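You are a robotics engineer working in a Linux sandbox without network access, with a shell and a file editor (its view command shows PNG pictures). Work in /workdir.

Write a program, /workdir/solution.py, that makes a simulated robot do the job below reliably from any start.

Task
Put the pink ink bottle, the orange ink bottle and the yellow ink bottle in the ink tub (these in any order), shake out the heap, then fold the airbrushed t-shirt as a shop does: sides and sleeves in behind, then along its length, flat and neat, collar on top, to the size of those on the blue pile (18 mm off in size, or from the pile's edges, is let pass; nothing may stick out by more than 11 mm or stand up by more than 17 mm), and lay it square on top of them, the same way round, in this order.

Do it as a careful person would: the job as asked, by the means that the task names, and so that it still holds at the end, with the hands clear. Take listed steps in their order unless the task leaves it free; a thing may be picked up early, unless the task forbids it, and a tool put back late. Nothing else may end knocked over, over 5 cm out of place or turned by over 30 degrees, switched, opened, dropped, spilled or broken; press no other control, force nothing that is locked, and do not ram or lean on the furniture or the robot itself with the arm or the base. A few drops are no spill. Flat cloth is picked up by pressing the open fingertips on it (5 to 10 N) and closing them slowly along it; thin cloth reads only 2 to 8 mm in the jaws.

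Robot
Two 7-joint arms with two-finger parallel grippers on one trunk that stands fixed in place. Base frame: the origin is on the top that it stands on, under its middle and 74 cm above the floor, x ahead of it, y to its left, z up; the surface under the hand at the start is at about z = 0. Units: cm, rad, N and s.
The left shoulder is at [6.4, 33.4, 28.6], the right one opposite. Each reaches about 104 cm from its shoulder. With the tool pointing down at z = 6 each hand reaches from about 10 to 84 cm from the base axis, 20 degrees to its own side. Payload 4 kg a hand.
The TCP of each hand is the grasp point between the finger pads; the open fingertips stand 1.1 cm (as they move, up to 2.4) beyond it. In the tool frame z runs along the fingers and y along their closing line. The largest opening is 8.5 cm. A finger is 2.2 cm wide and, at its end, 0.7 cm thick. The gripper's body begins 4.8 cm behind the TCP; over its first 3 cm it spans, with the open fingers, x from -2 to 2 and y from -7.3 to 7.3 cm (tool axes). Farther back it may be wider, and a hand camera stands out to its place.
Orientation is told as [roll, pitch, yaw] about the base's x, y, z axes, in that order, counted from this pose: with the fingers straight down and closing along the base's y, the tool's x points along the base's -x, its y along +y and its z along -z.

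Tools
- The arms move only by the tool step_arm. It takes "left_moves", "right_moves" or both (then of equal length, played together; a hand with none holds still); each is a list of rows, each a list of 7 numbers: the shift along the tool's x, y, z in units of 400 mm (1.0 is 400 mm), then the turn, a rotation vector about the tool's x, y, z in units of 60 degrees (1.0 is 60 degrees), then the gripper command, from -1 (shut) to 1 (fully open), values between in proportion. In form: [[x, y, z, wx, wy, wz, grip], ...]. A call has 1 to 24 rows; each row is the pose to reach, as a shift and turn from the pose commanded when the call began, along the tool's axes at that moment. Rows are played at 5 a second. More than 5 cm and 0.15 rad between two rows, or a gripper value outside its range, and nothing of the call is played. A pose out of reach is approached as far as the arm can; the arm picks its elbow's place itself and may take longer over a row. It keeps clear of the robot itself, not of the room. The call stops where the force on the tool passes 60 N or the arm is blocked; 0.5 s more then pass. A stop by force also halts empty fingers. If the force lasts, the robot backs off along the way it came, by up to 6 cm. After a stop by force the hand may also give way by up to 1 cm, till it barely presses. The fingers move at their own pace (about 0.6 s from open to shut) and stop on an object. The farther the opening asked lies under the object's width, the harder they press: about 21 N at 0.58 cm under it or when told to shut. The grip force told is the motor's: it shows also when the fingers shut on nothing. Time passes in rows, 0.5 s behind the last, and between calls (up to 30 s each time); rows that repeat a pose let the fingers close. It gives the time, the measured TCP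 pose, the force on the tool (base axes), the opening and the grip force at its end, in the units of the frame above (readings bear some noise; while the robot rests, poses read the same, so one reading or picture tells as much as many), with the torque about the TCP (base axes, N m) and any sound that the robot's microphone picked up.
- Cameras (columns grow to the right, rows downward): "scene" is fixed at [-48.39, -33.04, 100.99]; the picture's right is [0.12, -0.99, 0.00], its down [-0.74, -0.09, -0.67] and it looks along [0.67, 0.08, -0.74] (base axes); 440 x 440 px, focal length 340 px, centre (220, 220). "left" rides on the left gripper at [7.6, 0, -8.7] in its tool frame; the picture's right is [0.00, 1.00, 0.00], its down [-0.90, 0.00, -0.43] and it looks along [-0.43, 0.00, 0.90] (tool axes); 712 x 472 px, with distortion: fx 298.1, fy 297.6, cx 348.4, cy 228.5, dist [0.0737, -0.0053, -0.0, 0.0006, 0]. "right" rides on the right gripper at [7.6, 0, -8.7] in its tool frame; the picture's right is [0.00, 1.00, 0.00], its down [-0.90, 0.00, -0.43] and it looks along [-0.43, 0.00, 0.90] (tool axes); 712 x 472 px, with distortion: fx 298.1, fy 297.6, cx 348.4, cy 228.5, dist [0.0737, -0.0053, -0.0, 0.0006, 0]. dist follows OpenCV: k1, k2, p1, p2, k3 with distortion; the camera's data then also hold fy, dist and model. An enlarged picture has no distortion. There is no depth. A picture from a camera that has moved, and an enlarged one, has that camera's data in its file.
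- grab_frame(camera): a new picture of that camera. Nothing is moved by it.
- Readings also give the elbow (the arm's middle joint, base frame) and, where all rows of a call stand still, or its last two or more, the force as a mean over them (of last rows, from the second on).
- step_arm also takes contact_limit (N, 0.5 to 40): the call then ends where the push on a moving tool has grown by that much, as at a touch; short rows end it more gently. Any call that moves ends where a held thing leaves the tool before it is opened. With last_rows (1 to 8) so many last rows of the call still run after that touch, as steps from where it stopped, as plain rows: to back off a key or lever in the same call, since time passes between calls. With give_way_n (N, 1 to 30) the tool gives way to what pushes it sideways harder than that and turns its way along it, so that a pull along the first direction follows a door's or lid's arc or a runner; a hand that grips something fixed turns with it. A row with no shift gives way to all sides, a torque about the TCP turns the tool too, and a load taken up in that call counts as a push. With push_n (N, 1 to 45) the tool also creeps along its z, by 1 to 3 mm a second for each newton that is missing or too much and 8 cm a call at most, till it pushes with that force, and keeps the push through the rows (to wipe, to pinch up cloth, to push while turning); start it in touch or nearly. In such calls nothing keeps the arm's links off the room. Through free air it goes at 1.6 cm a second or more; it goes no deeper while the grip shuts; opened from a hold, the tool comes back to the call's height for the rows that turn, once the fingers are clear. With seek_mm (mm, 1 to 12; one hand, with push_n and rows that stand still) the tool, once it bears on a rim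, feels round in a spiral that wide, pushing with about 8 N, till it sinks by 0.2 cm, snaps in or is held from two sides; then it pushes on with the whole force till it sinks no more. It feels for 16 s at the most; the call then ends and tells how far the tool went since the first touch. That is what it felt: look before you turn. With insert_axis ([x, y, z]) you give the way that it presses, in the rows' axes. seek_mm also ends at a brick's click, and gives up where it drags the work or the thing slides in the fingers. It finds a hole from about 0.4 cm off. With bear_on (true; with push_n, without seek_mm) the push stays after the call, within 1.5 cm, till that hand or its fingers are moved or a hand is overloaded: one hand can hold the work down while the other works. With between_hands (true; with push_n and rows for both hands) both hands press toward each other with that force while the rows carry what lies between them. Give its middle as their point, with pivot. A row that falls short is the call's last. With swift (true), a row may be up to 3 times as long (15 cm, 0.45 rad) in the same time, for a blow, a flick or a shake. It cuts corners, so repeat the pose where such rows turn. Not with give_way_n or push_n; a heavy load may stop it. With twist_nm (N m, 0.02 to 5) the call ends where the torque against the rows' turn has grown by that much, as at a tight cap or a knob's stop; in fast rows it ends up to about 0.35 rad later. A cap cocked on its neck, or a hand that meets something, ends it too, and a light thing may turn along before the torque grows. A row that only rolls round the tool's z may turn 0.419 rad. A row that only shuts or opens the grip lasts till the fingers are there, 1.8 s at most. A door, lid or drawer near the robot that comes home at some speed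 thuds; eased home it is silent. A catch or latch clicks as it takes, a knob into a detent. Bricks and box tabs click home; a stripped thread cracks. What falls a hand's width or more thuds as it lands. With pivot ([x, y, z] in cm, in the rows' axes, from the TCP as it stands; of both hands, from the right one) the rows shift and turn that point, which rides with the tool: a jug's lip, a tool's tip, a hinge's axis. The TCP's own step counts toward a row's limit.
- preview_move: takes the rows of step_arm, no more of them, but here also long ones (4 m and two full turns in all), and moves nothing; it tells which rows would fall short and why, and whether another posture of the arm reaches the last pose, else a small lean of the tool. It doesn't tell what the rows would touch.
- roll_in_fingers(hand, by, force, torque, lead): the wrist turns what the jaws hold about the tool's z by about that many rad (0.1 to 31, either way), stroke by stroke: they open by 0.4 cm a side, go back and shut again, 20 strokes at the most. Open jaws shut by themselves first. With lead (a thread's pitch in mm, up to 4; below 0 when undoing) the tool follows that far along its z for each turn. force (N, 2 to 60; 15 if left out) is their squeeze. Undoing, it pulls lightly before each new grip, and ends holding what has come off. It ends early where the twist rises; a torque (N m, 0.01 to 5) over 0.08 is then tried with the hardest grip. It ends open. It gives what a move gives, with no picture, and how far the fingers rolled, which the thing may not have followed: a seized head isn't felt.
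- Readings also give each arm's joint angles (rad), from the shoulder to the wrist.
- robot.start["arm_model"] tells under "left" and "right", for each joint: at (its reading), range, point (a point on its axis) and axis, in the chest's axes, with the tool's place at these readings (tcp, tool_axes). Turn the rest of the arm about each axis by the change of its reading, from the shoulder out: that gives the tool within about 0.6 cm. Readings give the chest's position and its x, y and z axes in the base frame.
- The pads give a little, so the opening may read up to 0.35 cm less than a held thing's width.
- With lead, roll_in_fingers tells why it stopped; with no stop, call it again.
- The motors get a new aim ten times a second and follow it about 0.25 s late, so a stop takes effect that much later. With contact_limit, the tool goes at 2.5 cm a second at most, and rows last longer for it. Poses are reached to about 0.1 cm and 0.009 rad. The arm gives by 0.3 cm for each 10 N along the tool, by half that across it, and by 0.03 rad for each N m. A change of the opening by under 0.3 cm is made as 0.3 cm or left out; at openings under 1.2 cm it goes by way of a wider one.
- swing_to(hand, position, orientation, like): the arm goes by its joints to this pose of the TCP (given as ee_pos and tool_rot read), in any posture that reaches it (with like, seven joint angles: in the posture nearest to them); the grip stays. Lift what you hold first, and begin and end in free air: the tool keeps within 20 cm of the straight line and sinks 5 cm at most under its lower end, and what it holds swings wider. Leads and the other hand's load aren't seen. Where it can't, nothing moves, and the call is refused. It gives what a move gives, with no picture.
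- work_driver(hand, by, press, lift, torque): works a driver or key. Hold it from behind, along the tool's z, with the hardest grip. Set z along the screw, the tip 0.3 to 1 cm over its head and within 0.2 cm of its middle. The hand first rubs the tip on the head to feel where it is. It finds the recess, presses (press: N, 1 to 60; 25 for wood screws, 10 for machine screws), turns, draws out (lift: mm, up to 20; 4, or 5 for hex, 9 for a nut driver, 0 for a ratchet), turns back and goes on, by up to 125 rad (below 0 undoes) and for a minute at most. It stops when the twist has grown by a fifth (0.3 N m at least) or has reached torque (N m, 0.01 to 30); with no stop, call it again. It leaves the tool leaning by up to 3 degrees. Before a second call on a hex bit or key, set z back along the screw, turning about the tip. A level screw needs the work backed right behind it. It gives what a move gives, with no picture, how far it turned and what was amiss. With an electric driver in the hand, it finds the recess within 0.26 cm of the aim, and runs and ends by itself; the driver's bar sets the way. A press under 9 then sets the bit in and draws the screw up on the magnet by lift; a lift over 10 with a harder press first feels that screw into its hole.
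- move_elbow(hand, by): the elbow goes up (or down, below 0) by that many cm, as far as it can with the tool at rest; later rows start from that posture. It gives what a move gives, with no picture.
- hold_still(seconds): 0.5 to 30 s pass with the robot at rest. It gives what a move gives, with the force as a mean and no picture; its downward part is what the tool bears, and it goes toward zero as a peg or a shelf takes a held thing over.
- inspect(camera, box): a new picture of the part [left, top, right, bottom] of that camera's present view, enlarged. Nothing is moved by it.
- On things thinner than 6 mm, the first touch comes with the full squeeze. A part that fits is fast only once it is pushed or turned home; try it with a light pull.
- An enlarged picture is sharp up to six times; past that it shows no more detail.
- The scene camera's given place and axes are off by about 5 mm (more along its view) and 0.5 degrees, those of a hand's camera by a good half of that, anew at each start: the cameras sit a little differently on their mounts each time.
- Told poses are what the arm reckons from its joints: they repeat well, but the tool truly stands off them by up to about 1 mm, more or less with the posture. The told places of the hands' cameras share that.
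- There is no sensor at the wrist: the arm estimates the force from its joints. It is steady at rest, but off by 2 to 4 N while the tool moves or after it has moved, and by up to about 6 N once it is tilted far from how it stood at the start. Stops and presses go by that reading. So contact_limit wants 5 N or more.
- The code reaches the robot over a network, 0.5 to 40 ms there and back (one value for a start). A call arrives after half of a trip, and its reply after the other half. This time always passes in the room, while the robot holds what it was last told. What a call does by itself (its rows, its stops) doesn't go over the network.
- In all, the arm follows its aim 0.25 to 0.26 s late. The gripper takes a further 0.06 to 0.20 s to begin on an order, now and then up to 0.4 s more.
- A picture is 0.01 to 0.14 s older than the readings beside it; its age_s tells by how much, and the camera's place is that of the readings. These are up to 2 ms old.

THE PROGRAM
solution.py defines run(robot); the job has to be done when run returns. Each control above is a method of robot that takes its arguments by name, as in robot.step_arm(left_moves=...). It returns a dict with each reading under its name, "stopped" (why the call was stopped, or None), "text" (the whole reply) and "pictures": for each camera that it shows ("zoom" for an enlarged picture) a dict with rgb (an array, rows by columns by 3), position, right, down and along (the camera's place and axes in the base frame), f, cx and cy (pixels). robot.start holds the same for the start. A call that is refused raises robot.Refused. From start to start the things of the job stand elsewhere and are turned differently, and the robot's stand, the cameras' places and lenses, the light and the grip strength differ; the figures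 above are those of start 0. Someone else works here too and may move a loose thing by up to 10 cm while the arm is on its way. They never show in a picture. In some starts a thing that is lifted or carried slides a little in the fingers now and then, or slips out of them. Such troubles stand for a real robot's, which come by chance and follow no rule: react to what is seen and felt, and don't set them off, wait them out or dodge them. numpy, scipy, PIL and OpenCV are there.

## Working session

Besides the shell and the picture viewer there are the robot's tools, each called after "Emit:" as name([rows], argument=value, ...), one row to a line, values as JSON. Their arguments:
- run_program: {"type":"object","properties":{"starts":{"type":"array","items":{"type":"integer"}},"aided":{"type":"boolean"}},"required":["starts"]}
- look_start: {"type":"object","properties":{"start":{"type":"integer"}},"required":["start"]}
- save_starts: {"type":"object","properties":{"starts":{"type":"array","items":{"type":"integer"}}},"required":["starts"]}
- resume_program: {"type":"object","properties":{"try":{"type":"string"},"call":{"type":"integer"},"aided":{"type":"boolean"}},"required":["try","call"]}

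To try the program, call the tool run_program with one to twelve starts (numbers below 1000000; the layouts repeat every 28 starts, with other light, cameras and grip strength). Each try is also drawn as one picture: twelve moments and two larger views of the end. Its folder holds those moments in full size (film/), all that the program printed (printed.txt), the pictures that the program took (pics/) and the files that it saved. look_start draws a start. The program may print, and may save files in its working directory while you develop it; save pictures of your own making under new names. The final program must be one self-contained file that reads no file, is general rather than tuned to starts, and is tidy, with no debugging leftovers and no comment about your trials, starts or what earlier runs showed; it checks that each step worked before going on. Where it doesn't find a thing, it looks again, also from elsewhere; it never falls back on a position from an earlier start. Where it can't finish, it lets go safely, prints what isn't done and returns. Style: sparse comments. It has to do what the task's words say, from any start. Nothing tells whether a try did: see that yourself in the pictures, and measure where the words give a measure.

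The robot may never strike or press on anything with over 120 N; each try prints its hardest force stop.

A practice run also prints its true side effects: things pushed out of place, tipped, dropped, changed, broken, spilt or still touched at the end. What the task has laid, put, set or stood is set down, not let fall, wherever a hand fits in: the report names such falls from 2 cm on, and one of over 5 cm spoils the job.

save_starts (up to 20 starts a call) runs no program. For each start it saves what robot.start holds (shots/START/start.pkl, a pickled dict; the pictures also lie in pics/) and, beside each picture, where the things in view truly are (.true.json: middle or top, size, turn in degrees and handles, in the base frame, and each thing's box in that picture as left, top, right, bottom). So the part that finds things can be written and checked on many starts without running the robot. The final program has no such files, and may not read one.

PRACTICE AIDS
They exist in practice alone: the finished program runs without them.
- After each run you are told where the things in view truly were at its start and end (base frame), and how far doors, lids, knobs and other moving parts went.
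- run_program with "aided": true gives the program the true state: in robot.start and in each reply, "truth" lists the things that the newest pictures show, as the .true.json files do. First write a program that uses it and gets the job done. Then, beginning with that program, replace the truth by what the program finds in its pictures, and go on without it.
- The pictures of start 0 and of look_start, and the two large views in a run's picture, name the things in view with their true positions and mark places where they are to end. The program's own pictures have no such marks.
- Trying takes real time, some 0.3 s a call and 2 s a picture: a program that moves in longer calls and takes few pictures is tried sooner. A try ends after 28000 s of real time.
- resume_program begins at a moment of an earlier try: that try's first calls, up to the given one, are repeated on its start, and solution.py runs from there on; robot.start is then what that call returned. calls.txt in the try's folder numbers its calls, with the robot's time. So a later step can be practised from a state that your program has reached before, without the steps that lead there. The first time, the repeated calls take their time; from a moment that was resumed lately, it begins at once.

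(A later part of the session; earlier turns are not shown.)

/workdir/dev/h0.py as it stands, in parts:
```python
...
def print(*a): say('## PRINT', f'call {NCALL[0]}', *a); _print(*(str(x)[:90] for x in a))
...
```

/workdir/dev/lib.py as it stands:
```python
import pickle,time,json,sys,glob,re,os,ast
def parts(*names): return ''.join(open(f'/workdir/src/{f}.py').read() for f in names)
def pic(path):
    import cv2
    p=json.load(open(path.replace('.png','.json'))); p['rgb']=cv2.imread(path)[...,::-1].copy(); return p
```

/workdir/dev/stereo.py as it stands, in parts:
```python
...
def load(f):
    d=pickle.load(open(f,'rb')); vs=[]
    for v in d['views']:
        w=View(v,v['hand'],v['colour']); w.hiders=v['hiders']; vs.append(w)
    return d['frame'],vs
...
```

Emit:
run_program(starts=[56,57,59,61,63,65,66,68,73,76,77,80])

```text
start 56: the program ran to its end; ended at 1143 s after 408 calls; force stops 0; side effects: none; picture: runs/033_start56/film.png
truly, at the start (base frame, cm): pink ink bottle middle [2.4, -17.3, 5.0], turned -85.0 degrees; ink tub inside top [16.1, 0.3, 0.4], turned -78.0 degrees; orange ink bottle middle [9.7, -15.6, 5.0], turned -109.0 degrees; yellow ink bottle middle [24.4, -16.6, 5.0], turned -80.0 degrees; airbrushed t-shirt middle [49.1, -79.4, 3.2], its own corners (two of the hem, then the upper outer ends) [[53.5, -83.7, 0.2], [48.9, -77.7, 0.1], [49.9, -68.2, 0.8], [55.6, -75.8, 1.3]], the middle of its top edge [50.1, -67.3, 0.4], 19% lying open; polishing cloth middle [54.2, -10.0, 2.0], its own corners [[54.3, -11.1, 0.1], [58.7, -0.9, 0.1], [56.5, -2.0, 3.8], [45.2, -23.0, 0.1]], 29% lying open
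truly, at the end (base frame, cm): pink ink bottle middle [12.4, 3.5, 5.4], turned -117.0 degrees; ink tub inside top [16.1, 0.3, 0.4], turned -78.0 degrees; orange ink bottle middle [18.2, 4.1, 5.4], turned 147.0 degrees; yellow ink bottle middle [19.5, -3.1, 5.4], turned -80.0 degrees; airbrushed t-shirt middle [9.9, -74.9, 5.3], its own corners (two of the hem, then the upper outer ends) [[23.0, -72.4, 4.8], [21.7, -80.9, 4.8], [13.4, -69.9, 5.0], [13.1, -79.5, 6.1]], the middle of its top edge [21.4, -77.0, 4.8], 27% lying open; ink tub middle [16.1, 0.3, 2.3], turned -78.0 degrees; folded t-shirt middle [10.4, -73.6, 3.1], turned -98.0 degrees; folded t-shirt middle [10.4, -74.7, 1.0], turned -98.0 degrees; polishing cloth middle [54.2, -10.0, 2.0], its own corners [[54.3, -11.1, 0.1], [58.7, -0.9, 0.1], [56.5, -2.0, 3.8], [45.2, -23.0, 0.1]], 29% lying open
Done.

start 57: the program ran to its end; ended at 1070 s after 377 calls; force stops 0; side effects: none; picture: runs/033_start57/film.png
truly, at the start (base frame, cm): pink ink bottle middle [6.7, -20.0, 5.0], turned -115.0 degrees; ink tub inside top [20.4, -5.1, 0.4], turned -57.0 degrees; orange ink bottle middle [19.4, -21.4, 5.0], turned -106.0 degrees; yellow ink bottle middle [25.5, -20.4, 5.0], turned -106.0 degrees; airbrushed t-shirt middle [58.0, -77.7, 3.2], its own corners (two of the hem, then the upper outer ends) [[62.5, -81.8, 0.2], [57.8, -76.0, 0.1], [58.4, -66.5, 0.8], [64.4, -73.8, 1.3]], the middle of its top edge [58.5, -65.5, 0.4], 19% lying open; polishing cloth middle [59.2, -15.0, 2.0], its own corners [[59.3, -16.1, 0.1], [63.7, -5.9, 0.1], [61.5, -7.0, 3.8], [50.2, -28.0, 0.1]], 29% lying open; folded t-shirt middle [21.9, -79.9, 3.1], turned -89.0 degrees; ink tub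 middle [20.4, -5.1, 2.3], turned -57.0 degrees; folded t-shirt middle [22.8, -79.5, 1.0], turned -92.0 degrees
truly, at the end (base frame, cm): pink ink bottle middle [18.8, -6.1, 5.4], turned 43.0 degrees; ink tub inside top [20.4, -5.1, 0.4], turned -57.0 degrees; orange ink bottle middle [20.6, -0.7, 5.4], turned -175.0 degrees; yellow ink bottle middle [24.5, -6.8, 5.4], turned -153.0 degrees; airbrushed t-shirt middle [20.8, -80.7, 5.4], its own corners (two of the hem, then the upper outer ends) [[30.3, -73.9, 5.3], [32.4, -87.5, 4.5], [26.8, -75.4, 6.5], [24.7, -82.8, 5.1]], the middle of its top edge [32.9, -80.3, 4.0], 27% lying open; ink tub middle [20.4, -5.1, 2.3], turned -57.0 degrees
Done.

start 59: the program ran to its end; ended at 1331 s after 461 calls; force stops 0; side effects: none; picture: runs/033_start59/film.png
truly, at the start (base frame, cm): pink ink bottle middle [42.7, 20.0, 5.0], turned 73.0 degrees; ink tub inside top [30.3, 7.0, 0.4], turned 100.0 degrees; orange ink bottle middle [33.2, 22.0, 5.0], turned 127.0 degrees; yellow ink bottle middle [25.9, 19.5, 5.0], turned 97.0 degrees; airbrushed t-shirt middle [-7.6, 85.6, 3.2], its own corners (two of the hem, then the upper outer ends) [[-12.0, 89.9, 0.2], [-7.5, 83.9, 0.1], [-8.4, 74.4, 0.8], [-14.2, 81.9, 1.3]], the middle of its top edge [-8.5, 73.5, 0.4], 19% lying open; ink tub middle [30.3, 7.0, 2.3], turned 100.0 degrees; folded t-shirt middle [33.0, 81.1, 3.1], turned 83.0 degrees; folded t-shirt middle [32.1, 81.4, 1.0], turned 81.0 degrees
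truly, at the end (base frame, cm): pink ink bottle middle [33.5, 4.2, 5.4], turned 45.0 degrees; ink tub inside top [30.3, 7.0, 0.4], turned 100.0 degrees; orange ink bottle middle [28.0, 7.0, 5.4], turned 99.0 degrees; yellow ink bottle middle [32.4, 10.9, 5.4], turned 87.0 degrees; airbrushed t-shirt middle [32.9, 79.9, 5.4], its own corners (two of the hem, then the upper outer ends) [[21.2, 69.2, 5.1], [21.7, 87.2, 5.4], [29.1, 78.6, 4.8], [28.9, 83.9, 6.8]], the middle of its top edge [20.7, 82.5, 3.8], 29% lying open; ink tub middle [30.3, 7.0, 2.3], turned 100.0 degrees; folded t-shirt middle [32.9, 79.6, 3.1], turned 86.0 degrees; folded t-shirt middle [32.5, 79.9, 1.0], turned 83.0 degrees; polishing cloth middle [-9.1, 15.0, 2.0], its own corners [[-9.3, 16.1, 0.1], [-13.7, 6.0, 0.1], [-11.5, 7.0, 3.8], [-0.2, 28.0, 0.1]], 29% lying open
Done.

start 61: the program ran to its end; ended at 786 s after 287 calls; force stops 0; side effects: none; picture: runs/033_start61/film.png
truly, at the start (base frame, cm): pink ink bottle middle [9.4, -10.9, 5.0], turned -70.0 degrees; ink tub inside top [19.9, 3.9, 0.4], turned -92.0 degrees; orange ink bottle middle [19.4, -14.4, 5.0], turned -121.0 degrees; yellow ink bottle middle [27.6, -11.3, 5.0], turned -114.0 degrees; airbrushed t-shirt middle [46.7, -73.4, 3.2], its own corners (two of the hem, then the upper outer ends) [[49.4, -78.9, 0.2], [47.1, -71.7, 0.1], [51.2, -63.1, 0.8], [54.1, -72.1, 1.3]], the middle of its top edge [51.7, -62.3, 0.4], 19% lying open; ink tub middle [19.9, 3.9, 2.3], turned -92.0 degrees; polishing cloth middle [59.2, -5.0, 2.0], its own corners [[59.3, -6.1, 0.1], [63.7, 4.1, 0.1], [61.5, 3.0, 3.8], [50.2, -18.0, 0.1]], 29% lying open; folded t-shirt middle [22.5, -71.0, 3.1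], turned -93.0 degrees; folded t-shirt middle [23.4, -71.0, 1.0], turned -96.0 degrees
truly, at the end (base frame, cm): pink ink bottle middle [22.9, 7.5, 5.4], turned -99.0 degrees; ink tub inside top [19.9, 3.9, 0.4], turned -92.0 degrees; orange ink bottle middle [17.4, 4.3, 5.4], turned -114.0 degrees; yellow ink bottle middle [22.6, 0.3, 5.4], turned -96.0 degrees; airbrushed t-shirt middle [21.5, -71.3, 5.2], its own corners (two of the hem, then the upper outer ends) [[32.8, -67.8, 4.7], [33.9, -79.5, 4.2], [24.4, -68.1, 5.4], [25.3, -76.3, 5.3]], the middle of its top edge [33.0, -72.6, 4.8], 28% lying open; ink tub middle [19.9, 3.9, 2.3], turned -92.0 degrees; folded t-shirt middle [21.9, -71.0, 3.1], turned -92.0 degrees; folded t-shirt middle [22.7, -71.2, 1.0], turned -94.0 degrees
Done.

start 63: the program ran to its end; ended at 1528 s after 704 calls; force stops 0; side effects: none; picture: runs/033_start63/film.png
truly, at the start (base frame, cm): pink ink bottle middle [36.9, -14.6, 5.0], turned 40.0 degrees; ink tub inside top [19.9, -16.6, 0.4], turned 49.0 degrees; orange ink bottle middle [29.0, -8.5, 5.0], turned 37.0 degrees; yellow ink bottle middle [23.7, -3.3, 5.0], turned 68.0 degrees; airbrushed t-shirt middle [50.0, 62.1, 3.2], its own corners (two of the hem, then the upper outer ends) [[50.7, 68.2, 0.2], [48.7, 60.9, 0.1], [40.6, 55.9, 0.8], [43.1, 65.0, 1.3]], the middle of its top edge [39.8, 55.4, 0.4], 19% lying open; folded t-shirt middle [73.5, 37.8, 3.1], turned 49.0 degrees; folded t-shirt middle [72.1, 38.1, 1.0], turned 47.0 degrees; ink tub middle [19.9, -16.6, 2.3], turned 49.0 degrees
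truly, at the end (base frame, cm): pink ink bottle middle [22.0, -18.2, 5.4], turned 24.0 degrees; ink tub inside top [19.9, -16.6, 0.4], turned 49.0 degrees; orange ink bottle middle [15.9, -17.4, 5.4], turned 133.0 degrees; yellow ink bottle middle [20.5, -12.0, 5.4], turned 59.0 degrees; airbrushed t-shirt middle [76.3, 37.1, 5.3], its own corners (two of the hem, then the upper outer ends) [[65.8, 43.1, 5.3], [72.0, 49.2, 5.0], [69.1, 37.1, 5.8], [78.4, 41.1, 5.8]], the middle of its top edge [67.5, 45.5, 5.5], 27% lying open; ink tub middle [19.9, -16.6, 2.3], turned 49.0 degrees; polishing cloth middle [-3.0, 17.1, 2.0], its own corners [[-2.3, 18.0, 0.1], [-12.6, 14.0, 0.1], [-10.3, 13.1, 3.8], [12.6, 20.0, 0.1]], 29% lying open
Starting the fold again: the fold is not neat
Looking at the shirt again: stopped in row 21 (left hand): the held thing left the tool; the commanded pose is now the measured one
Done.

start 65: the program ran to its end; ended at 1492 s after 548 calls; force stops 0; side effects: none; picture: runs/033_start65/film.png
truly, at the start (base frame, cm): pink ink bottle middle [24.4, -10.4, 5.0], turned 47.0 degrees; ink tub inside top [7.2, -13.1, 0.4], turned 55.0 degrees; orange ink bottle middle [21.5, -0.4, 5.0], turned 41.0 degrees; yellow ink bottle middle [9.1, 6.8, 5.0], turned 44.0 degrees; airbrushed t-shirt middle [30.7, 70.5, 3.2], its own corners (two of the hem, then the upper outer ends) [[29.8, 76.7, 0.2], [29.8, 69.1, 0.1], [23.2, 62.2, 0.8], [23.3, 71.6, 1.3]], the middle of its top edge [22.6, 61.5, 0.4], 19% lying open; folded t-shirt middle [57.9, 42.5, 3.1], turned 34.0 degrees; folded t-shirt middle [57.4, 43.4, 1.0], turned 31.0 degrees; ink tub middle [7.2, -13.1, 2.3], turned 55.0 degrees
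truly, at the end (base frame, cm): pink ink bottle middle [11.5, -11.8, 5.4], turned 24.0 degrees; ink tub inside top [7.2, -13.1, 0.4], turned 55.0 degrees; orange ink bottle middle [5.2, -11.7, 5.4], turned 58.0 degrees; yellow ink bottle middle [7.4, -18.1, 5.4], turned 70.0 degrees; airbrushed t-shirt middle [58.4, 42.4, 5.6], its own corners (two of the hem, then the upper outer ends) [[48.2, 49.0, 4.7], [60.8, 54.9, 4.8], [51.4, 47.0, 6.8], [61.1, 44.8, 5.2]], the middle of its top edge [53.5, 53.1, 4.5], 25% lying open; ink tub middle [7.2, -13.1, 2.3], turned 55.0 degrees
Looking for the bottle again: stopped in row 6 (left hand): the held thing left the tool; the commanded pose is now the measured one
Looking at the shirt again: the pinch missed
Looking at the shirt again: stopped in row 17 (right hand): the held thing left the tool; the commanded pose is now the measured one
Done.

start 66: the program ran to its end; ended at 2169 s after 723 calls; force stops 0; side effects: none; picture: runs/033_start66/film.png
truly, at the start (base frame, cm): pink ink bottle middle [43.0, 18.3, 5.0], turned 52.0 degrees; ink tub inside top [29.4, 4.2, 0.4], turned 76.0 degrees; orange ink bottle middle [35.0, 24.9, 5.0], turned 115.0 degrees; yellow ink bottle middle [25.5, 16.8, 5.0], turned 96.0 degrees; airbrushed t-shirt middle [-7.1, 84.5, 3.2], its own corners (two of the hem, then the upper outer ends) [[-11.9, 88.4, 0.2], [-6.8, 82.8, 0.1], [-7.0, 73.3, 0.8], [-13.3, 80.3, 1.3]], the middle of its top edge [-7.0, 72.4, 0.4], 19% lying open; ink tub middle [29.4, 4.2, 2.3], turned 76.0 degrees; folded t-shirt middle [27.2, 80.1, 3.1], turned 79.0 degrees; folded t-shirt middle [26.2, 80.5, 1.0], turned 76.0 degrees
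truly, at the end (base frame, cm): pink ink bottle middle [27.1, 1.6, 4.0], turned -7.0 degrees; ink tub inside top [29.4, 4.2, 0.4], turned 76.0 degrees; orange ink bottle middle [27.4, 8.5, 5.4], turned 81.0 degrees; yellow ink bottle middle [31.9, 3.5, 5.4], turned 21.0 degrees; airbrushed t-shirt middle [28.1, 39.8, 0.5], its own corners (two of the hem, then the upper outer ends) [[17.6, 15.6, 1.0], [41.0, 13.9, 0.2], [53.4, 49.5, 0.7], [22.9, 52.2, 1.1]], the middle of its top edge [28.1, 61.6, 0.2], 82% lying open; folded t-shirt middle [27.2, 80.1, 3.1], turned 79.0 degrees; folded t-shirt middle [26.2, 80.5, 1.0], turned 76.0 degrees
Starting the fold again: the first fold is crooked
Starting the fold again: the first fold is crooked
Starting the fold again: the fold is not neat
Stopped: the shirt could not be shaken out
Not done: shake out the t-shirt, fold it and lay it neatly on the pile

start 68: the program ran to its end; ended at 1744 s after 626 calls; force stops 0; side effects: none; picture: runs/033_start68/film.png
truly, at the start (base frame, cm): pink ink bottle middle [42.9, 17.2, 5.0], turned 65.0 degrees; ink tub inside top [32.5, 5.0, 0.4], turned 89.0 degrees; orange ink bottle middle [33.5, 20.1, 5.0], turned 114.0 degrees; yellow ink bottle middle [25.5, 22.3, 5.0], turned 67.0 degrees; airbrushed t-shirt middle [-3.6, 83.3, 3.2], its own corners (two of the hem, then the upper outer ends) [[-6.1, 88.9, 0.2], [-4.1, 81.6, 0.1], [-8.5, 73.1, 0.8], [-11.1, 82.2, 1.3]], the middle of its top edge [-8.9, 72.3, 0.4], 19% lying open; folded t-shirt middle [36.2, 80.8, 3.1], turned 96.0 degrees; ink tub middle [32.5, 5.0, 2.3], turned 89.0 degrees; folded t-shirt middle [35.0, 79.9, 1.0], turned 93.0 degrees
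truly, at the end (base frame, cm): pink ink bottle middle [31.9, 3.1, 2.2], turned 20.0 degrees; ink tub inside top [32.5, 5.0, 0.4], turned 89.0 degrees; orange ink bottle middle [29.6, 9.7, 5.4], turned 92.0 degrees; yellow ink bottle middle [34.9, 5.1, 5.4], turned 14.0 degrees; airbrushed t-shirt middle [39.1, 80.7, 5.2], its own corners (two of the hem, then the upper outer ends) [[26.1, 73.7, 4.8], [25.6, 90.3, 6.1], [37.7, 76.6, 5.0], [35.2, 85.4, 5.5]], the middle of its top edge [28.2, 79.7, 4.9], 29% lying open; ink tub middle [32.5, 5.0, 2.3], turned 89.0 degrees
Done.

start 73: the program ran to its end; ended at 1046 s after 339 calls; force stops 0; side effects: none; picture: runs/033_start73/film.png
truly, at the start (base frame, cm): pink ink bottle middle [1.4, -24.2, 5.0], turned -93.0 degrees; ink tub inside top [15.4, -10.0, 0.4], turned -109.0 degrees; orange ink bottle middle [14.8, -29.4, 5.0], turned -109.0 degrees; yellow ink bottle middle [23.5, -23.5, 5.0], turned -73.0 degrees; airbrushed t-shirt middle [49.7, -81.9, 3.2], its own corners (two of the hem, then the upper outer ends) [[52.8, -87.3, 0.2], [50.0, -80.2, 0.1], [53.5, -71.4, 0.8], [57.0, -80.2, 1.3]], the middle of its top edge [53.9, -70.5, 0.4], 19% lying open; polishing cloth middle [54.2, -20.0, 2.0], its own corners [[54.3, -21.1, 0.1], [58.7, -10.9, 0.1], [56.5, -12.0, 3.8], [45.2, -33.0, 0.1]], 29% lying open
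truly, at the end (base frame, cm): pink ink bottle middle [14.2, -5.9, 5.4], turned -174.0 degrees; ink tub inside top [15.4, -10.0, 0.4], turned -109.0 degrees; orange ink bottle middle [17.7, -10.8, 5.4], turned -69.0 degrees; yellow ink bottle middle [11.5, -12.5, 5.4], turned -74.0 degrees; airbrushed t-shirt middle [8.7, -86.8, 5.4], its own corners (two of the hem, then the upper outer ends) [[18.5, -80.4, 5.6], [21.2, -94.7, 5.1], [14.3, -82.6, 6.6], [11.0, -90.5, 4.6]], the middle of its top edge [21.1, -85.7, 4.2], 29% lying open; ink tub middle [15.4, -10.0, 2.3], turned -109.0 degrees
Done.

start 76: the program ran to its end; ended at 1105 s after 411 calls; force stops 0; side effects: none; picture: runs/033_start76/film.png
truly, at the start (base frame, cm): pink ink bottle middle [44.3, 22.1, 5.0], turned 84.0 degrees; ink tub inside top [29.6, 4.8, 0.4], turned 95.0 degrees; orange ink bottle middle [30.0, 20.1, 5.0], turned 89.0 degrees; yellow ink bottle middle [21.5, 19.6, 5.0], turned 107.0 degrees; airbrushed t-shirt middle [4.6, 83.7, 3.2], its own corners (two of the hem, then the upper outer ends) [[1.9, 89.2, 0.2], [4.2, 82.0, 0.1], [0.1, 73.4, 0.8], [-2.8, 82.4, 1.3]], the middle of its top edge [-0.3, 72.6, 0.4], 19% lying open; ink tub middle [29.6, 4.8, 2.3], turned 95.0 degrees; folded t-shirt middle [29.0, 83.7, 3.1], turned 89.0 degrees; folded t-shirt middle [28.1, 83.5, 1.0], turned 86.0 degrees
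truly, at the end (base frame, cm): pink ink bottle middle [32.7, 1.3, 5.4], turned 50.0 degrees; ink tub inside top [29.7, 4.8, 0.4], turned 95.0 degrees; orange ink bottle middle [27.2, 4.5, 5.4], turned 63.0 degrees; yellow ink bottle middle [31.8, 8.4, 5.4], turned 91.0 degrees; airbrushed t-shirt middle [29.3, 83.2, 5.3], its own corners (two of the hem, then the upper outer ends) [[17.0, 79.4, 3.7], [18.6, 90.4, 5.1], [25.8, 81.4, 4.9], [25.0, 88.2, 6.5]], the middle of its top edge [17.5, 81.9, 4.7], 28% lying open; ink tub middle [29.7, 4.8, 2.3], turned 95.0 degrees; folded t-shirt middle [29.4, 83.8, 3.1], turned 89.0 degrees; folded t-shirt middle [29.1, 83.7, 1.0], turned 86.0 degrees
Starting the fold again: the fold is not neat
Done.

start 77: the program ran to its end; ended at 662 s after 249 calls; force stops 0; side effects: none; picture: runs/033_start77/film.png
truly, at the start (base frame, cm): pink ink bottle middle [44.1, 16.7, 5.0], turned 113.0 degrees; ink tub inside top [29.7, 3.8, 0.4], turned 112.0 degrees; orange ink bottle middle [31.3, 20.4, 5.0], turned 53.0 degrees; yellow ink bottle middle [24.9, 18.4, 5.0], turned 106.0 degrees; airbrushed t-shirt middle [-7.4, 85.0, 3.2], its own corners (two of the hem, then the upper outer ends) [[-10.7, 90.2, 0.2], [-7.7, 83.3, 0.1], [-10.8, 74.3, 0.8], [-14.6, 82.9, 1.3]], the middle of its top edge [-11.1, 73.4, 0.4], 19% lying open; ink tub middle [29.7, 3.8, 2.3], turned 112.0 degrees; folded t-shirt middle [35.6, 81.4, 3.1], turned 97.0 degrees; folded t-shirt middle [34.4, 80.4, 1.0], turned 95.0 degrees
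truly, at the end (base frame, cm): pink ink bottle middle [33.4, 1.5, 5.4], turned 86.0 degrees; ink tub inside top [29.7, 3.8, 0.4], turned 112.0 degrees; orange ink bottle middle [27.3, 2.9, 5.4], turned 25.0 degrees; yellow ink bottle middle [30.7, 8.3, 5.4], turned 96.0 degrees; airbrushed t-shirt middle [34.8, 81.0, 5.5], its own corners (two of the hem, then the upper outer ends) [[22.6, 75.0, 4.5], [23.4, 84.0, 5.4], [30.2, 78.2, 4.9], [30.4, 83.7, 6.3]], the middle of its top edge [23.5, 79.4, 5.1], 27% lying open; ink tub middle [29.7, 3.8, 2.3], turned 112.0 degrees
Done.

start 80: the program ran to its end; ended at 1036 s after 468 calls; force stops 0; side effects: none; picture: runs/033_start80/film.png
truly, at the start (base frame, cm): pink ink bottle middle [28.6, -13.3, 5.0], turned 35.0 degrees; ink tub inside top [13.2, -17.6, 0.4], turned 52.0 degrees; orange ink bottle middle [25.0, -8.2, 5.0], turned 24.0 degrees; yellow ink bottle middle [16.5, -1.3, 5.0], turned 59.0 degrees; airbrushed t-shirt middle [42.4, 62.4, 3.2], its own corners (two of the hem, then the upper outer ends) [[43.8, 68.4, 0.2], [41.0, 61.3, 0.1], [32.4, 57.2, 0.8], [35.9, 66.1, 1.3]], the middle of its top edge [31.6, 56.9, 0.4], 19% lying open; folded t-shirt middle [66.2, 34.1, 3.1], turned 56.0 degrees; folded t-shirt middle [64.5, 34.0, 1.0], turned 54.0 degrees
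truly, at the end (base frame, cm): pink ink bottle middle [17.4, -16.0, 5.4], turned 23.0 degrees; ink tub inside top [13.2, -17.6, 0.4], turned 52.0 degrees; orange ink bottle middle [11.1, -15.7, 5.4], turned 49.0 degrees; yellow ink bottle middle [13.1, -22.1, 5.4], turned 163.0 degrees; airbrushed t-shirt middle [67.9, 32.3, 5.4], its own corners (two of the hem, then the upper outer ends) [[54.9, 36.6, 4.6], [63.0, 44.6, 4.8], [62.8, 31.9, 5.9], [66.9, 38.6, 5.6]], the middle of its top edge [58.3, 39.3, 4.9], 27% lying open; ink tub middle [13.2, -17.6, 2.3], turned 52.0 degrees; polishing cloth middle [-10.1, 17.1, 2.0], its own corners [[-9.4, 18.0, 0.1], [-19.7, 14.0, 0.1], [-17.3, 13.1, 3.8], [5.5, 20.0, 0.1]], 29% lying open
Starting the fold again: the first fold is crooked
Starting the fold again: the first fold is crooked
Done.
```

```bash
cd /workdir; for s in 56 57 59 61 63 65 66 68 73 76 77 80; do d=runs/033_start$s; echo $s $(ls $d/pics | grep -c png) $(ls $d/pics | grep png | tail -n 4 | tr '\n' ' ') ; done; ls -la --time-style=full-iso runs/033_start56 runs/033_start56/film; for s in 56 57 59 61 63 65 66 68 73 76 77 80; do stat -c '%y %n' runs/033_start$s/film.png; done; head -n 5 runs/033_start56/calls.txt | cut -c1-250
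```

```text
56 97 436_right.png 443_right.png 449_right.png 451_left.png
57 91 406_left.png 413_right.png 419_right.png 421_left.png
59 100 493_left.png 499_left.png 504_left.png 506_right.png
61 73 310_right.png 317_right.png 322_right.png 324_left.png
63 117 731_left.png 733_left.png 740_left.png 749_left.png
65 112 576_left.png 586_left.png 588_left.png 592_left.png
66 156 755_scene.png 758_left.png 768_right.png 769_scene.png
68 132 658_left.png 664_left.png 670_left.png 672_right.png
73 77 365_right.png 372_right.png 378_right.png 380_left.png
76 95 443_left.png 448_left.png 454_left.png 456_right.png
77 59 274_left.png 276_left.png 285_left.png 287_right.png
80 82 494_right.png 496_right.png 503_left.png 511_left.png
runs/033_start56:
total 1152
drwxr-xr-x   4 agent agent   4096 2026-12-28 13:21:30.381016436 +0000 .
drwxr-xr-x 156 agent agent   4096 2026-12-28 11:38:37.933293634 +0000 ..
-rw-r--r--   1 agent agent   8666 1970-01-01 00:00:00.000000000 +0000 calls.txt
drwxr-xr-x   2 agent agent   4096 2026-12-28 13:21:30.233016443 +0000 film
-rw-r--r--   1 agent agent 989815 1970-01-01 00:00:00.000000000 +0000 film.png
drwxr-xr-x   2 agent agent  12288 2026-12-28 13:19:50.531896925 +0000 pics
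-rw-r--r--   1 agent agent      6 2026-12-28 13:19:50.805020908 +0000 printed.txt
-rw-r--r--   1 agent agent 145909 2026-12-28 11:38:12.840723815 +0000 solution.py

runs/033_start56/film:
total 1888
drwxr-xr-x 2 agent agent   4096 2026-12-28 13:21:30.233016443 +0000 .
drwxr-xr-x 4 agent agent   4096 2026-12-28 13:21:30.381016436 +0000 ..
-rw-r--r-- 1 agent agent 181665 1970-01-01 00:00:00.000000000 +0000 00_0s.png
-rw-r--r-- 1 agent agent 149997 1970-01-01 00:00:00.000000000 +0000 01_73s.png
-rw-r--r-- 1 agent agent 150053 1970-01-01 00:00:00.000000000 +0000 02_110s.png
-rw-r--r-- 1 agent agent 153485 1970-01-01 00:00:00.000000000 +0000 03_224s.png
-rw-r--r-- 1 agent agent 151896 1970-01-01 00:00:00.000000000 +0000 04_294s.png
-rw-r--r-- 1 agent agent 132880 1970-01-01 00:00:00.000000000 +0000 05_420s.png
-rw-r--r-- 1 agent agent 139308 1970-01-01 00:00:00.000000000 +0000 06_522s.png
-rw-r--r-- 1 agent agent 146008 1970-01-01 00:00:00.000000000 +0000 07_694s.png
-rw-r--r-- 1 agent agent 169721 1970-01-01 00:00:00.000000000 +0000 08_761s.png
-rw-r--r-- 1 agent agent 171307 1970-01-01 00:00:00.000000000 +0000 09_880s.png
-rw-r--r-- 1 agent agent 174148 1970-01-01 00:00:00.000000000 +0000 10_974s.png
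-rw-r--r-- 1 agent agent 179317 1970-01-01 00:00:00.000000000 +0000 11_1143s.png
1970-01-01 00:00:00.000000000 +0000 runs/033_start56/film.png
1970-01-01 00:00:00.000000000 +0000 runs/033_start57/film.png
1970-01-01 00:00:00.000000000 +0000 runs/033_start59/film.png
1970-01-01 00:00:00.000000000 +0000 runs/033_start61/film.png
1970-01-01 00:00:00.000000000 +0000 runs/033_start63/film.png
1970-01-01 00:00:00.000000000 +0000 runs/033_start65/film.png
1970-01-01 00:00:00.000000000 +0000 runs/033_start66/film.png
1970-01-01 00:00:00.000000000 +0000 runs/033_start68/film.png
1970-01-01 00:00:00.000000000 +0000 runs/033_start73/film.png
1970-01-01 00:00:00.000000000 +0000 runs/033_start76/film.png
1970-01-01 00:00:00.000000000 +0000 runs/033_start77/film.png
1970-01-01 00:00:00.000000000 +0000 runs/033_start80/film.png
1 4.7 s step_arm
2 4.8 s grab_frame
3 4.9 s grab_frame
4 9.7 s step_arm
5 9.7 s grab_frame
```

View /workdir/runs/033_start68/film.png

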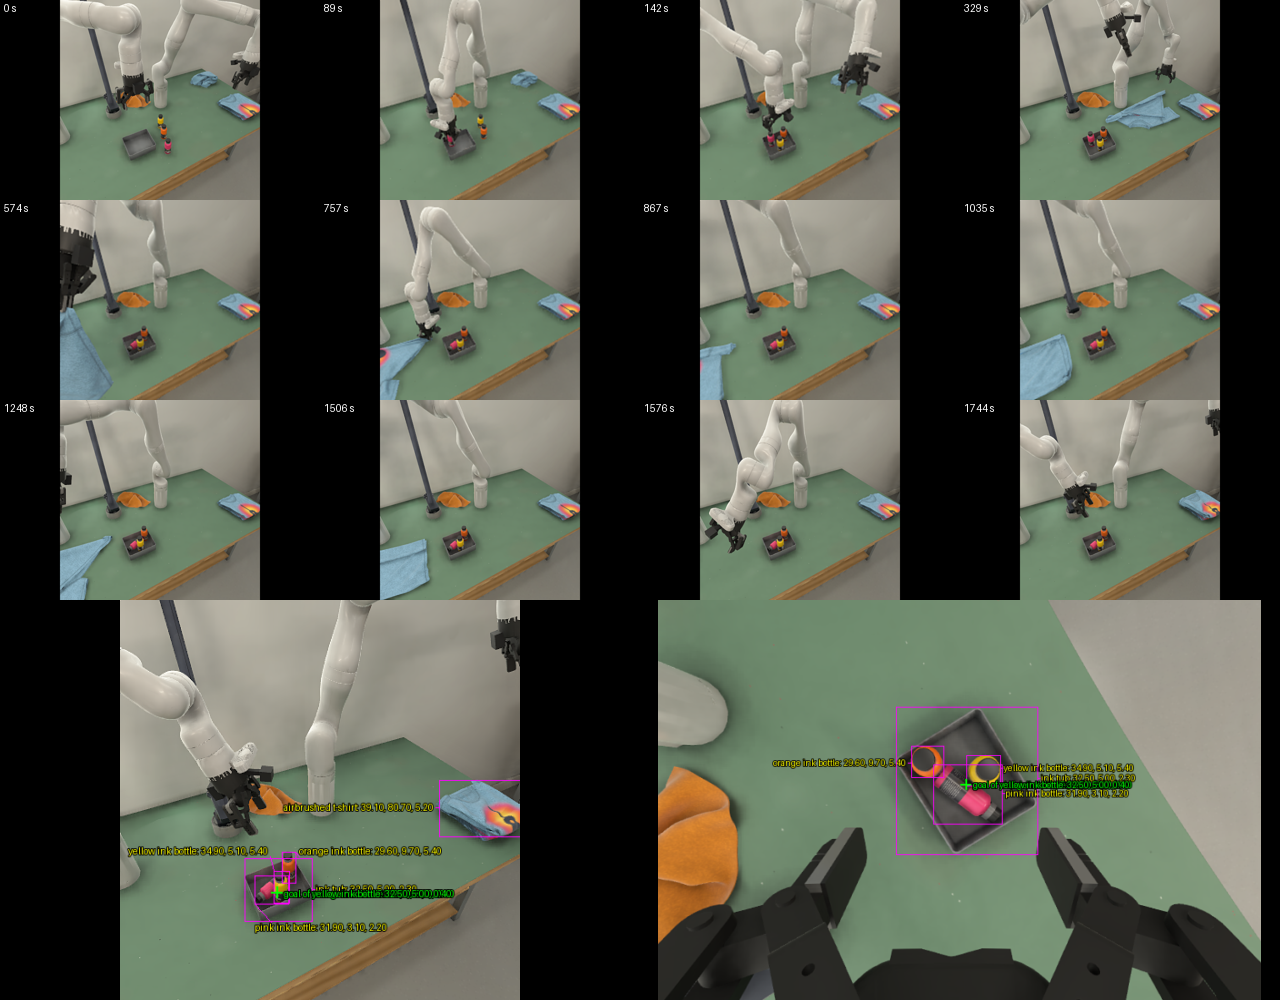

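```bash
cd /workdir; cat > /tmp/last.py <<'E'
import sys, json, glob, numpy as np, cv2
END={56:(9.9,-74.9),57:(20.8,-80.7),59:(32.9,79.9),61:(21.5,-71.3),63:(76.3,37.1),65:(58.4,42.4),68:(39.1,80.7),73:(8.7,-86.8),76:(29.3,83.2),77:(34.8,81.0),80:(67.9,32.3)}
print(open(sorted(glob.glob('runs/033_start56/pics/*.json'))[-1]).read()[:600])
tiles=[]
for s,xy in END.items():
    for f in sorted(glob.glob(f'runs/033_start{s}/pics/*.png'))[::-1]:
        c=json.load(open(f[:-4]+'.json')); c=c.get('camera',c) if isinstance(c.get('camera'),dict) else c
        d=np.array([*xy,6.5])-c['position']; p=np.array([c['right'],c['down'],c['along']])@d
        if p[2]<5 or 'scene' in f: continue
        u=p[:2]/p[2]*298+[c['cx'],c['cy']]
        if 130<u[0]<580 and 70<u[1]<330 and p[2]<60: break
    im=cv2.imread(f); r=int(298*20/p[2]); im=cv2.copyMakeBorder(im,400,400,400,400,0)
    t=cv2.resize(im[int(u[1])+400-r:int(u[1])+400+r,int(u[0])+400-r:int(u[0])+400+r],(400,400),interpolation=cv2.INTER_CUBIC)
    cv2.putText(t,f'{s} {f.split("/")[-1]}',(5,18),0,.6,(0,0,255),2); tiles.append(t); print(s,f,p.round(1))
tiles+=[0*tiles[0]]*(12-len(tiles))
cv2.imwrite('/tmp/a.png',np.vstack([np.hstack(tiles[i:i+4]) for i in (0,4,8)]))
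E
python /tmp/last.py
```

```text
{"position": [20.78, -5.06, 35.34], "right": [-0.9318, -0.3628, 0.0033], "down": [-0.3402, 0.8768, 0.3399], "along": [-0.1262, 0.3156, -0.9405], "f": 298.1, "cx": 348.4, "cy": 228.5, "fy": 297.6, "dist": [0.0737, -0.0053, -0.0, 0.0006, 0], "model": "radial", "age_s": 0.088}
56 runs/033_start56/pics/449_right.png [ 0.2 -4.  43.2]
57 runs/033_start57/pics/419_right.png [ 10.  -10.6  51.8]
59 runs/033_start59/pics/504_left.png [-2.1 -9.8 42.6]
61 runs/033_start61/pics/322_right.png [-0.6 -5.4 42.2]
63 runs/033_start63/pics/740_left.png [-4.  -8.  54.1]
65 runs/033_start65/pics/588_left.png [ 0.4 -6.6 42.5]
68 runs/033_start68/pics/670_left.png [ 2.1 -4.7 54.3]
73 runs/033_start73/pics/378_right.png [ 2.3 -8.4 54.6]
76 runs/033_start76/pics/454_left.png [-0.5 -5.8 42.4]
77 runs/033_start77/pics/285_left.png [-19.1 -13.7  48.7]
80 runs/033_start80/pics/503_left.png [ 0.8 -8.1 42.3]
```

View /tmp/a.png

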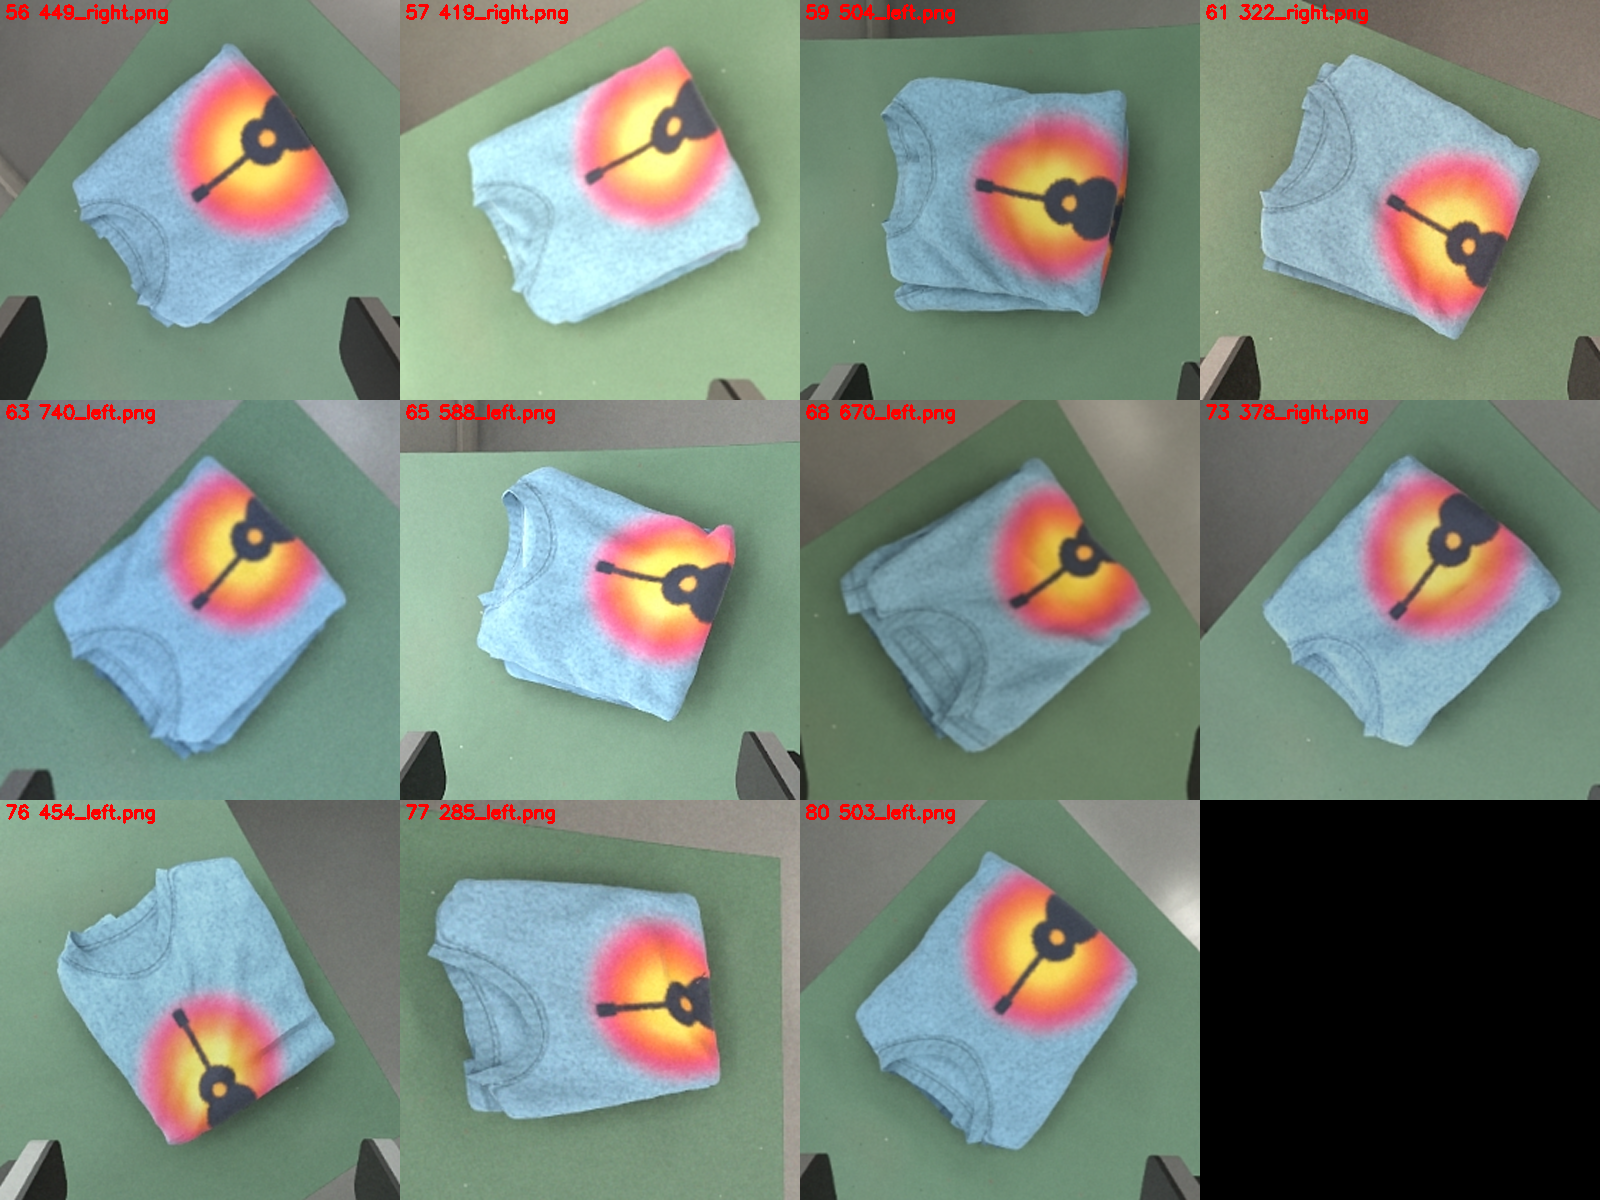

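```bash
cd /workdir; grep -n "^class View" -A48 solution.py; cat dev/rep.py | head -50; grep -n "^class Mosaic" -A22 solution.py; ls runs/033_start56/pics | head -5
```

```text
354:class View:
355-    """A picture with its camera; colours are told relative to the green of the bench."""
356-
357-    def __init__(self, picture, hand=None, bench_colour=None):
358-        self.rgb = np.asarray(picture['rgb'])
359-        self.position = np.array(picture['position'], float)
360-        self.axes = np.array([picture[k] for k in ('right', 'down', 'along')], float)
361-        self.focal = np.array([picture['f'], picture.get('fy') or picture['f']])
362-        self.centre = np.array([picture['cx'], picture['cy']])
363-        self.dist = np.zeros(5) if picture.get('dist') is None else np.array(picture['dist'], float)
364-        self.hand, self.hiders = hand, np.zeros((0, 4))
365-        smooth = cv2.GaussianBlur(self.rgb.astype(np.float32), (0, 0), .8)
366-        red, green, blue = np.moveaxis(smooth, -1, 0)
367-        bluer = (blue > 247) & (blue > green - 5) & (green > red + 9)
368-        blue[bluer] = np.maximum(blue, 1.85 * green - .85 * red)[bluer]
369-        log = np.log(smooth + 6)
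370-        self.light, self.glare = log.mean(-1), red > 246
371-        colour = np.stack([2 * log[..., 1] - log[..., 0] - log[..., 2], log[..., 2] - log[..., 0]], -1)
372-        self.bench_colour = self._bench_colour(colour, bench_colour)
373-        self.green, self.blue = np.moveaxis(colour - self.bench_colour, -1, 0)
374-        exposure = np.median(np.append(green[self.bench()], 0))
375-        # Overexposed, the shirt and a pool of light on the bench both turn white, and orange takes the hue of yellow.
376-        self.dazzled = exposure > 195
377-        self.clipped, self.full_blue = self.dazzled & (green > 247), blue > 248
378-        self.pale = self.clipped & (red > 205)
379-        self.washed = self.pale & self.full_blue
380-        self.pale_ink = self.glare & (red - np.minimum(green, blue) > 30) & self.dazzled
381-        self.pale_orange = self.glare & (green < .92 * exposure)
382-
383-    def _bench_colour(self, colour, known):
384-        colour = colour[::3, ::3][self.light[::3, ::3] > 3.9]
385-        estimate = known
386-        if known is None:
387-            greenish = colour[(colour[:, 0] > .24) & (np.abs(colour[:, 1] - .08) < .28)]
388-            estimate = np.median(greenish, 0) if len(greenish) > 300 else np.array([.37, .08])
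389-        for _ in range(3):
390-            near = colour[norm(colour - estimate) < .11]
391-            if len(near) > 800:
392-                estimate = np.median(near, 0)
393-        return estimate
394-
395-    def pixel(self, points):
396-        d = (np.asarray(points, float) - self.position) @ self.axes.T
397-        xy = d[..., :2] / np.maximum(d[..., 2:], 1e-3)
398-        r2 = np.minimum((xy ** 2).sum(-1, keepdims=True), 4)
399-        xy = xy * (1 + self.dist[0] * r2 + self.dist[1] * r2 ** 2)
400-        return np.clip(xy * self.focal + self.centre, -9999, 9999)
401-
402-    def ray(self, pixels):
"""replay of logged looks"""
import sys; sys.path.insert(0,'/workdir/dev')
from lib import *
def note(*a):
    if os.environ.get('N'): print('  note',*a)
exec(parts(*sorted(f[:-3] for f in os.listdir('/workdir/src') if f.endswith('.py')))); exec(open('/workdir/dev/off.py').read())
np.set_printoptions(precision=1,suppress=True,linewidth=200); TUB_SPOTS=np.array([[-3.4,-2.4],[3.4,-2.4],[0,2.6]])
def shirt_of(d):
    g=Grid(d['outline'],20,.3); m=cv2.fillPoly(np.zeros(g.xy.shape[:2],np.uint8),[np.round((d['outline']-g.origin)/g.cell)[:,::-1].astype(np.int32)],1)>0
    sh=Shirt.__new__(Shirt); Shape.__init__(sh,g,m); sp=product(*(np.arange(a,b,2.) for a,b in zip(sh.outline.min(0),sh.outline.max(0)))); sh.samples=sp[sh.depth(sp)>0]; sh.printed=d['printed']; return sh
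def looks(run,s):
    for f in sorted(glob.glob(f'/workdir/runs/{run}_start{s}/x[0-9]*.pkl')):
        d=pickle.load(open(f,'rb')); d['name']=f'{s}.{int(os.path.basename(f)[1:3])}'; d['png']=f.replace('.pkl','_look.png'); yield d
def folder(run,s):
    class R: start=pickle.load(open(f'/workdir/shots/{s%28}/start.pkl','rb'))
    rig=Rig(R); rig.dazzled=dict(left=False,right=False); d=pickle.load(open(f'/workdir/runs/{run}_start{s}/room.pkl' if run else f'/workdir/rooms/{s}.pkl','rb')); T={}
    for k,v in d.items():
        o=(Block if 'frame' in v else Lump).__new__(Block if 'frame' in v else Lump); o.__dict__.update(v); T[k]=o
    b=T.pop('bench'); side=np.sign(to_local(b.frame,T['heap'].xy)[1]); rig.room=room=Room(b,[side]); room.things.update(T)
    for i,k in zip(INKS,TUB_SPOTS): room.things[i]=standing(to_world(room.things['tub'].frame,k))
    heap=room.things['heap'].xy; l=heading(b.frame[2]); l=l*np.sign((heap-b.xy)@l); n=perp(heading(b.frame[2]))*side; o=b.xy+l*b.size[0]/2+n*b.size[1]/2
    rig.W=lambda a,bb:o-a*l-bb*n; rig.tab=lambda p:np.stack([(o-np.asarray(p)[...,:2])@l,(o-np.asarray(p)[...,:2])@n],-1); rig.l=l
    Folder.look=lambda s,*n:None; Folder.see_pile=lambda s,*a:s.room.things['pile']
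    return rig,Folder(rig)
def overlay(d,m=None,marks=(),text='',cell=240):
    im=cv2.imread(d['png'])[...,::-1].copy(); c=(d['outline'].max(0)+d['outline'].min(0))/2; n=im.shape[0]
    im=cv2.medianBlur(im,5)
    def dot(p,col,r=0): i=n-1-((np.array(p[:2])-c+36)/.3).round().astype(int); cv2.circle(im,(int(i[1]),int(i[0])),r,col,-1)
    if m is not None:
        for p,f in zip(to_world(m.frame,PATTERN.outline),m.fits): dot(p,(0,255,0) if f>.5 else (255,255,255),int(f>.5))
    t=d['truth']
    if t:
        for k,p in enumerate(t['own_corners']+[t['neck']]): dot(p,[(0,0,0),(0,0,0),(255,255,0),(255,255,0),(255,0,255)][k],2)
    for p in marks: dot(p,(255,0,0),4)
    im[:15]=0; cv2.putText(im,d['name']+' '+text,(2,11),0,.4,(255,255,0),1); return im
511:class Mosaic:
512-    """Views laid over a grid at height z; steep, near and unwashed views count most, and blocks hide what is behind them."""
513-
514-    def __init__(self, grid, views, z=0., blocks=()):
515-        points = at_height(grid.xy, z)
516-        self.parts, total = [], np.zeros(points.shape[:2])
517-        for view in views:
518-            seen = view.sees(points)
519-            for block in blocks:
520-                near = seen & (block.distance(grid.xy) < 1 + block.height * norm(view.position - points) / view.position[2])
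521-                seen[near] = ~view.behind(block, grid.xy[near])
522-            d = view.position - points[seen]
523-            weight = (view.focal[0] / 5 / norm(d) * (d[:, 2] / norm(d)) ** 2) ** 4
524-            weight *= np.where(view.sample(view.washed, points[seen]) > .5, 1e-5, 1)
525-            self.parts.append((view, seen, view.pixel(points[seen]).T[::-1], weight))
526-            total[seen] += weight
527-        self.seen, self.total = total > 0, np.maximum(total, 1e-30)
528-
529-    def __call__(self, layer_of):
530-        merged = np.zeros_like(self.total)
531-        for view, seen, pixels, weight in self.parts:
532-            merged[seen] += weight * ndimage.map_coordinates(np.asarray(layer_of(view), np.float32), pixels, order=1)
533-        return merged / self.total
000_left.json
000_left.png
000_right.json
000_right.png
000_scene.json
```

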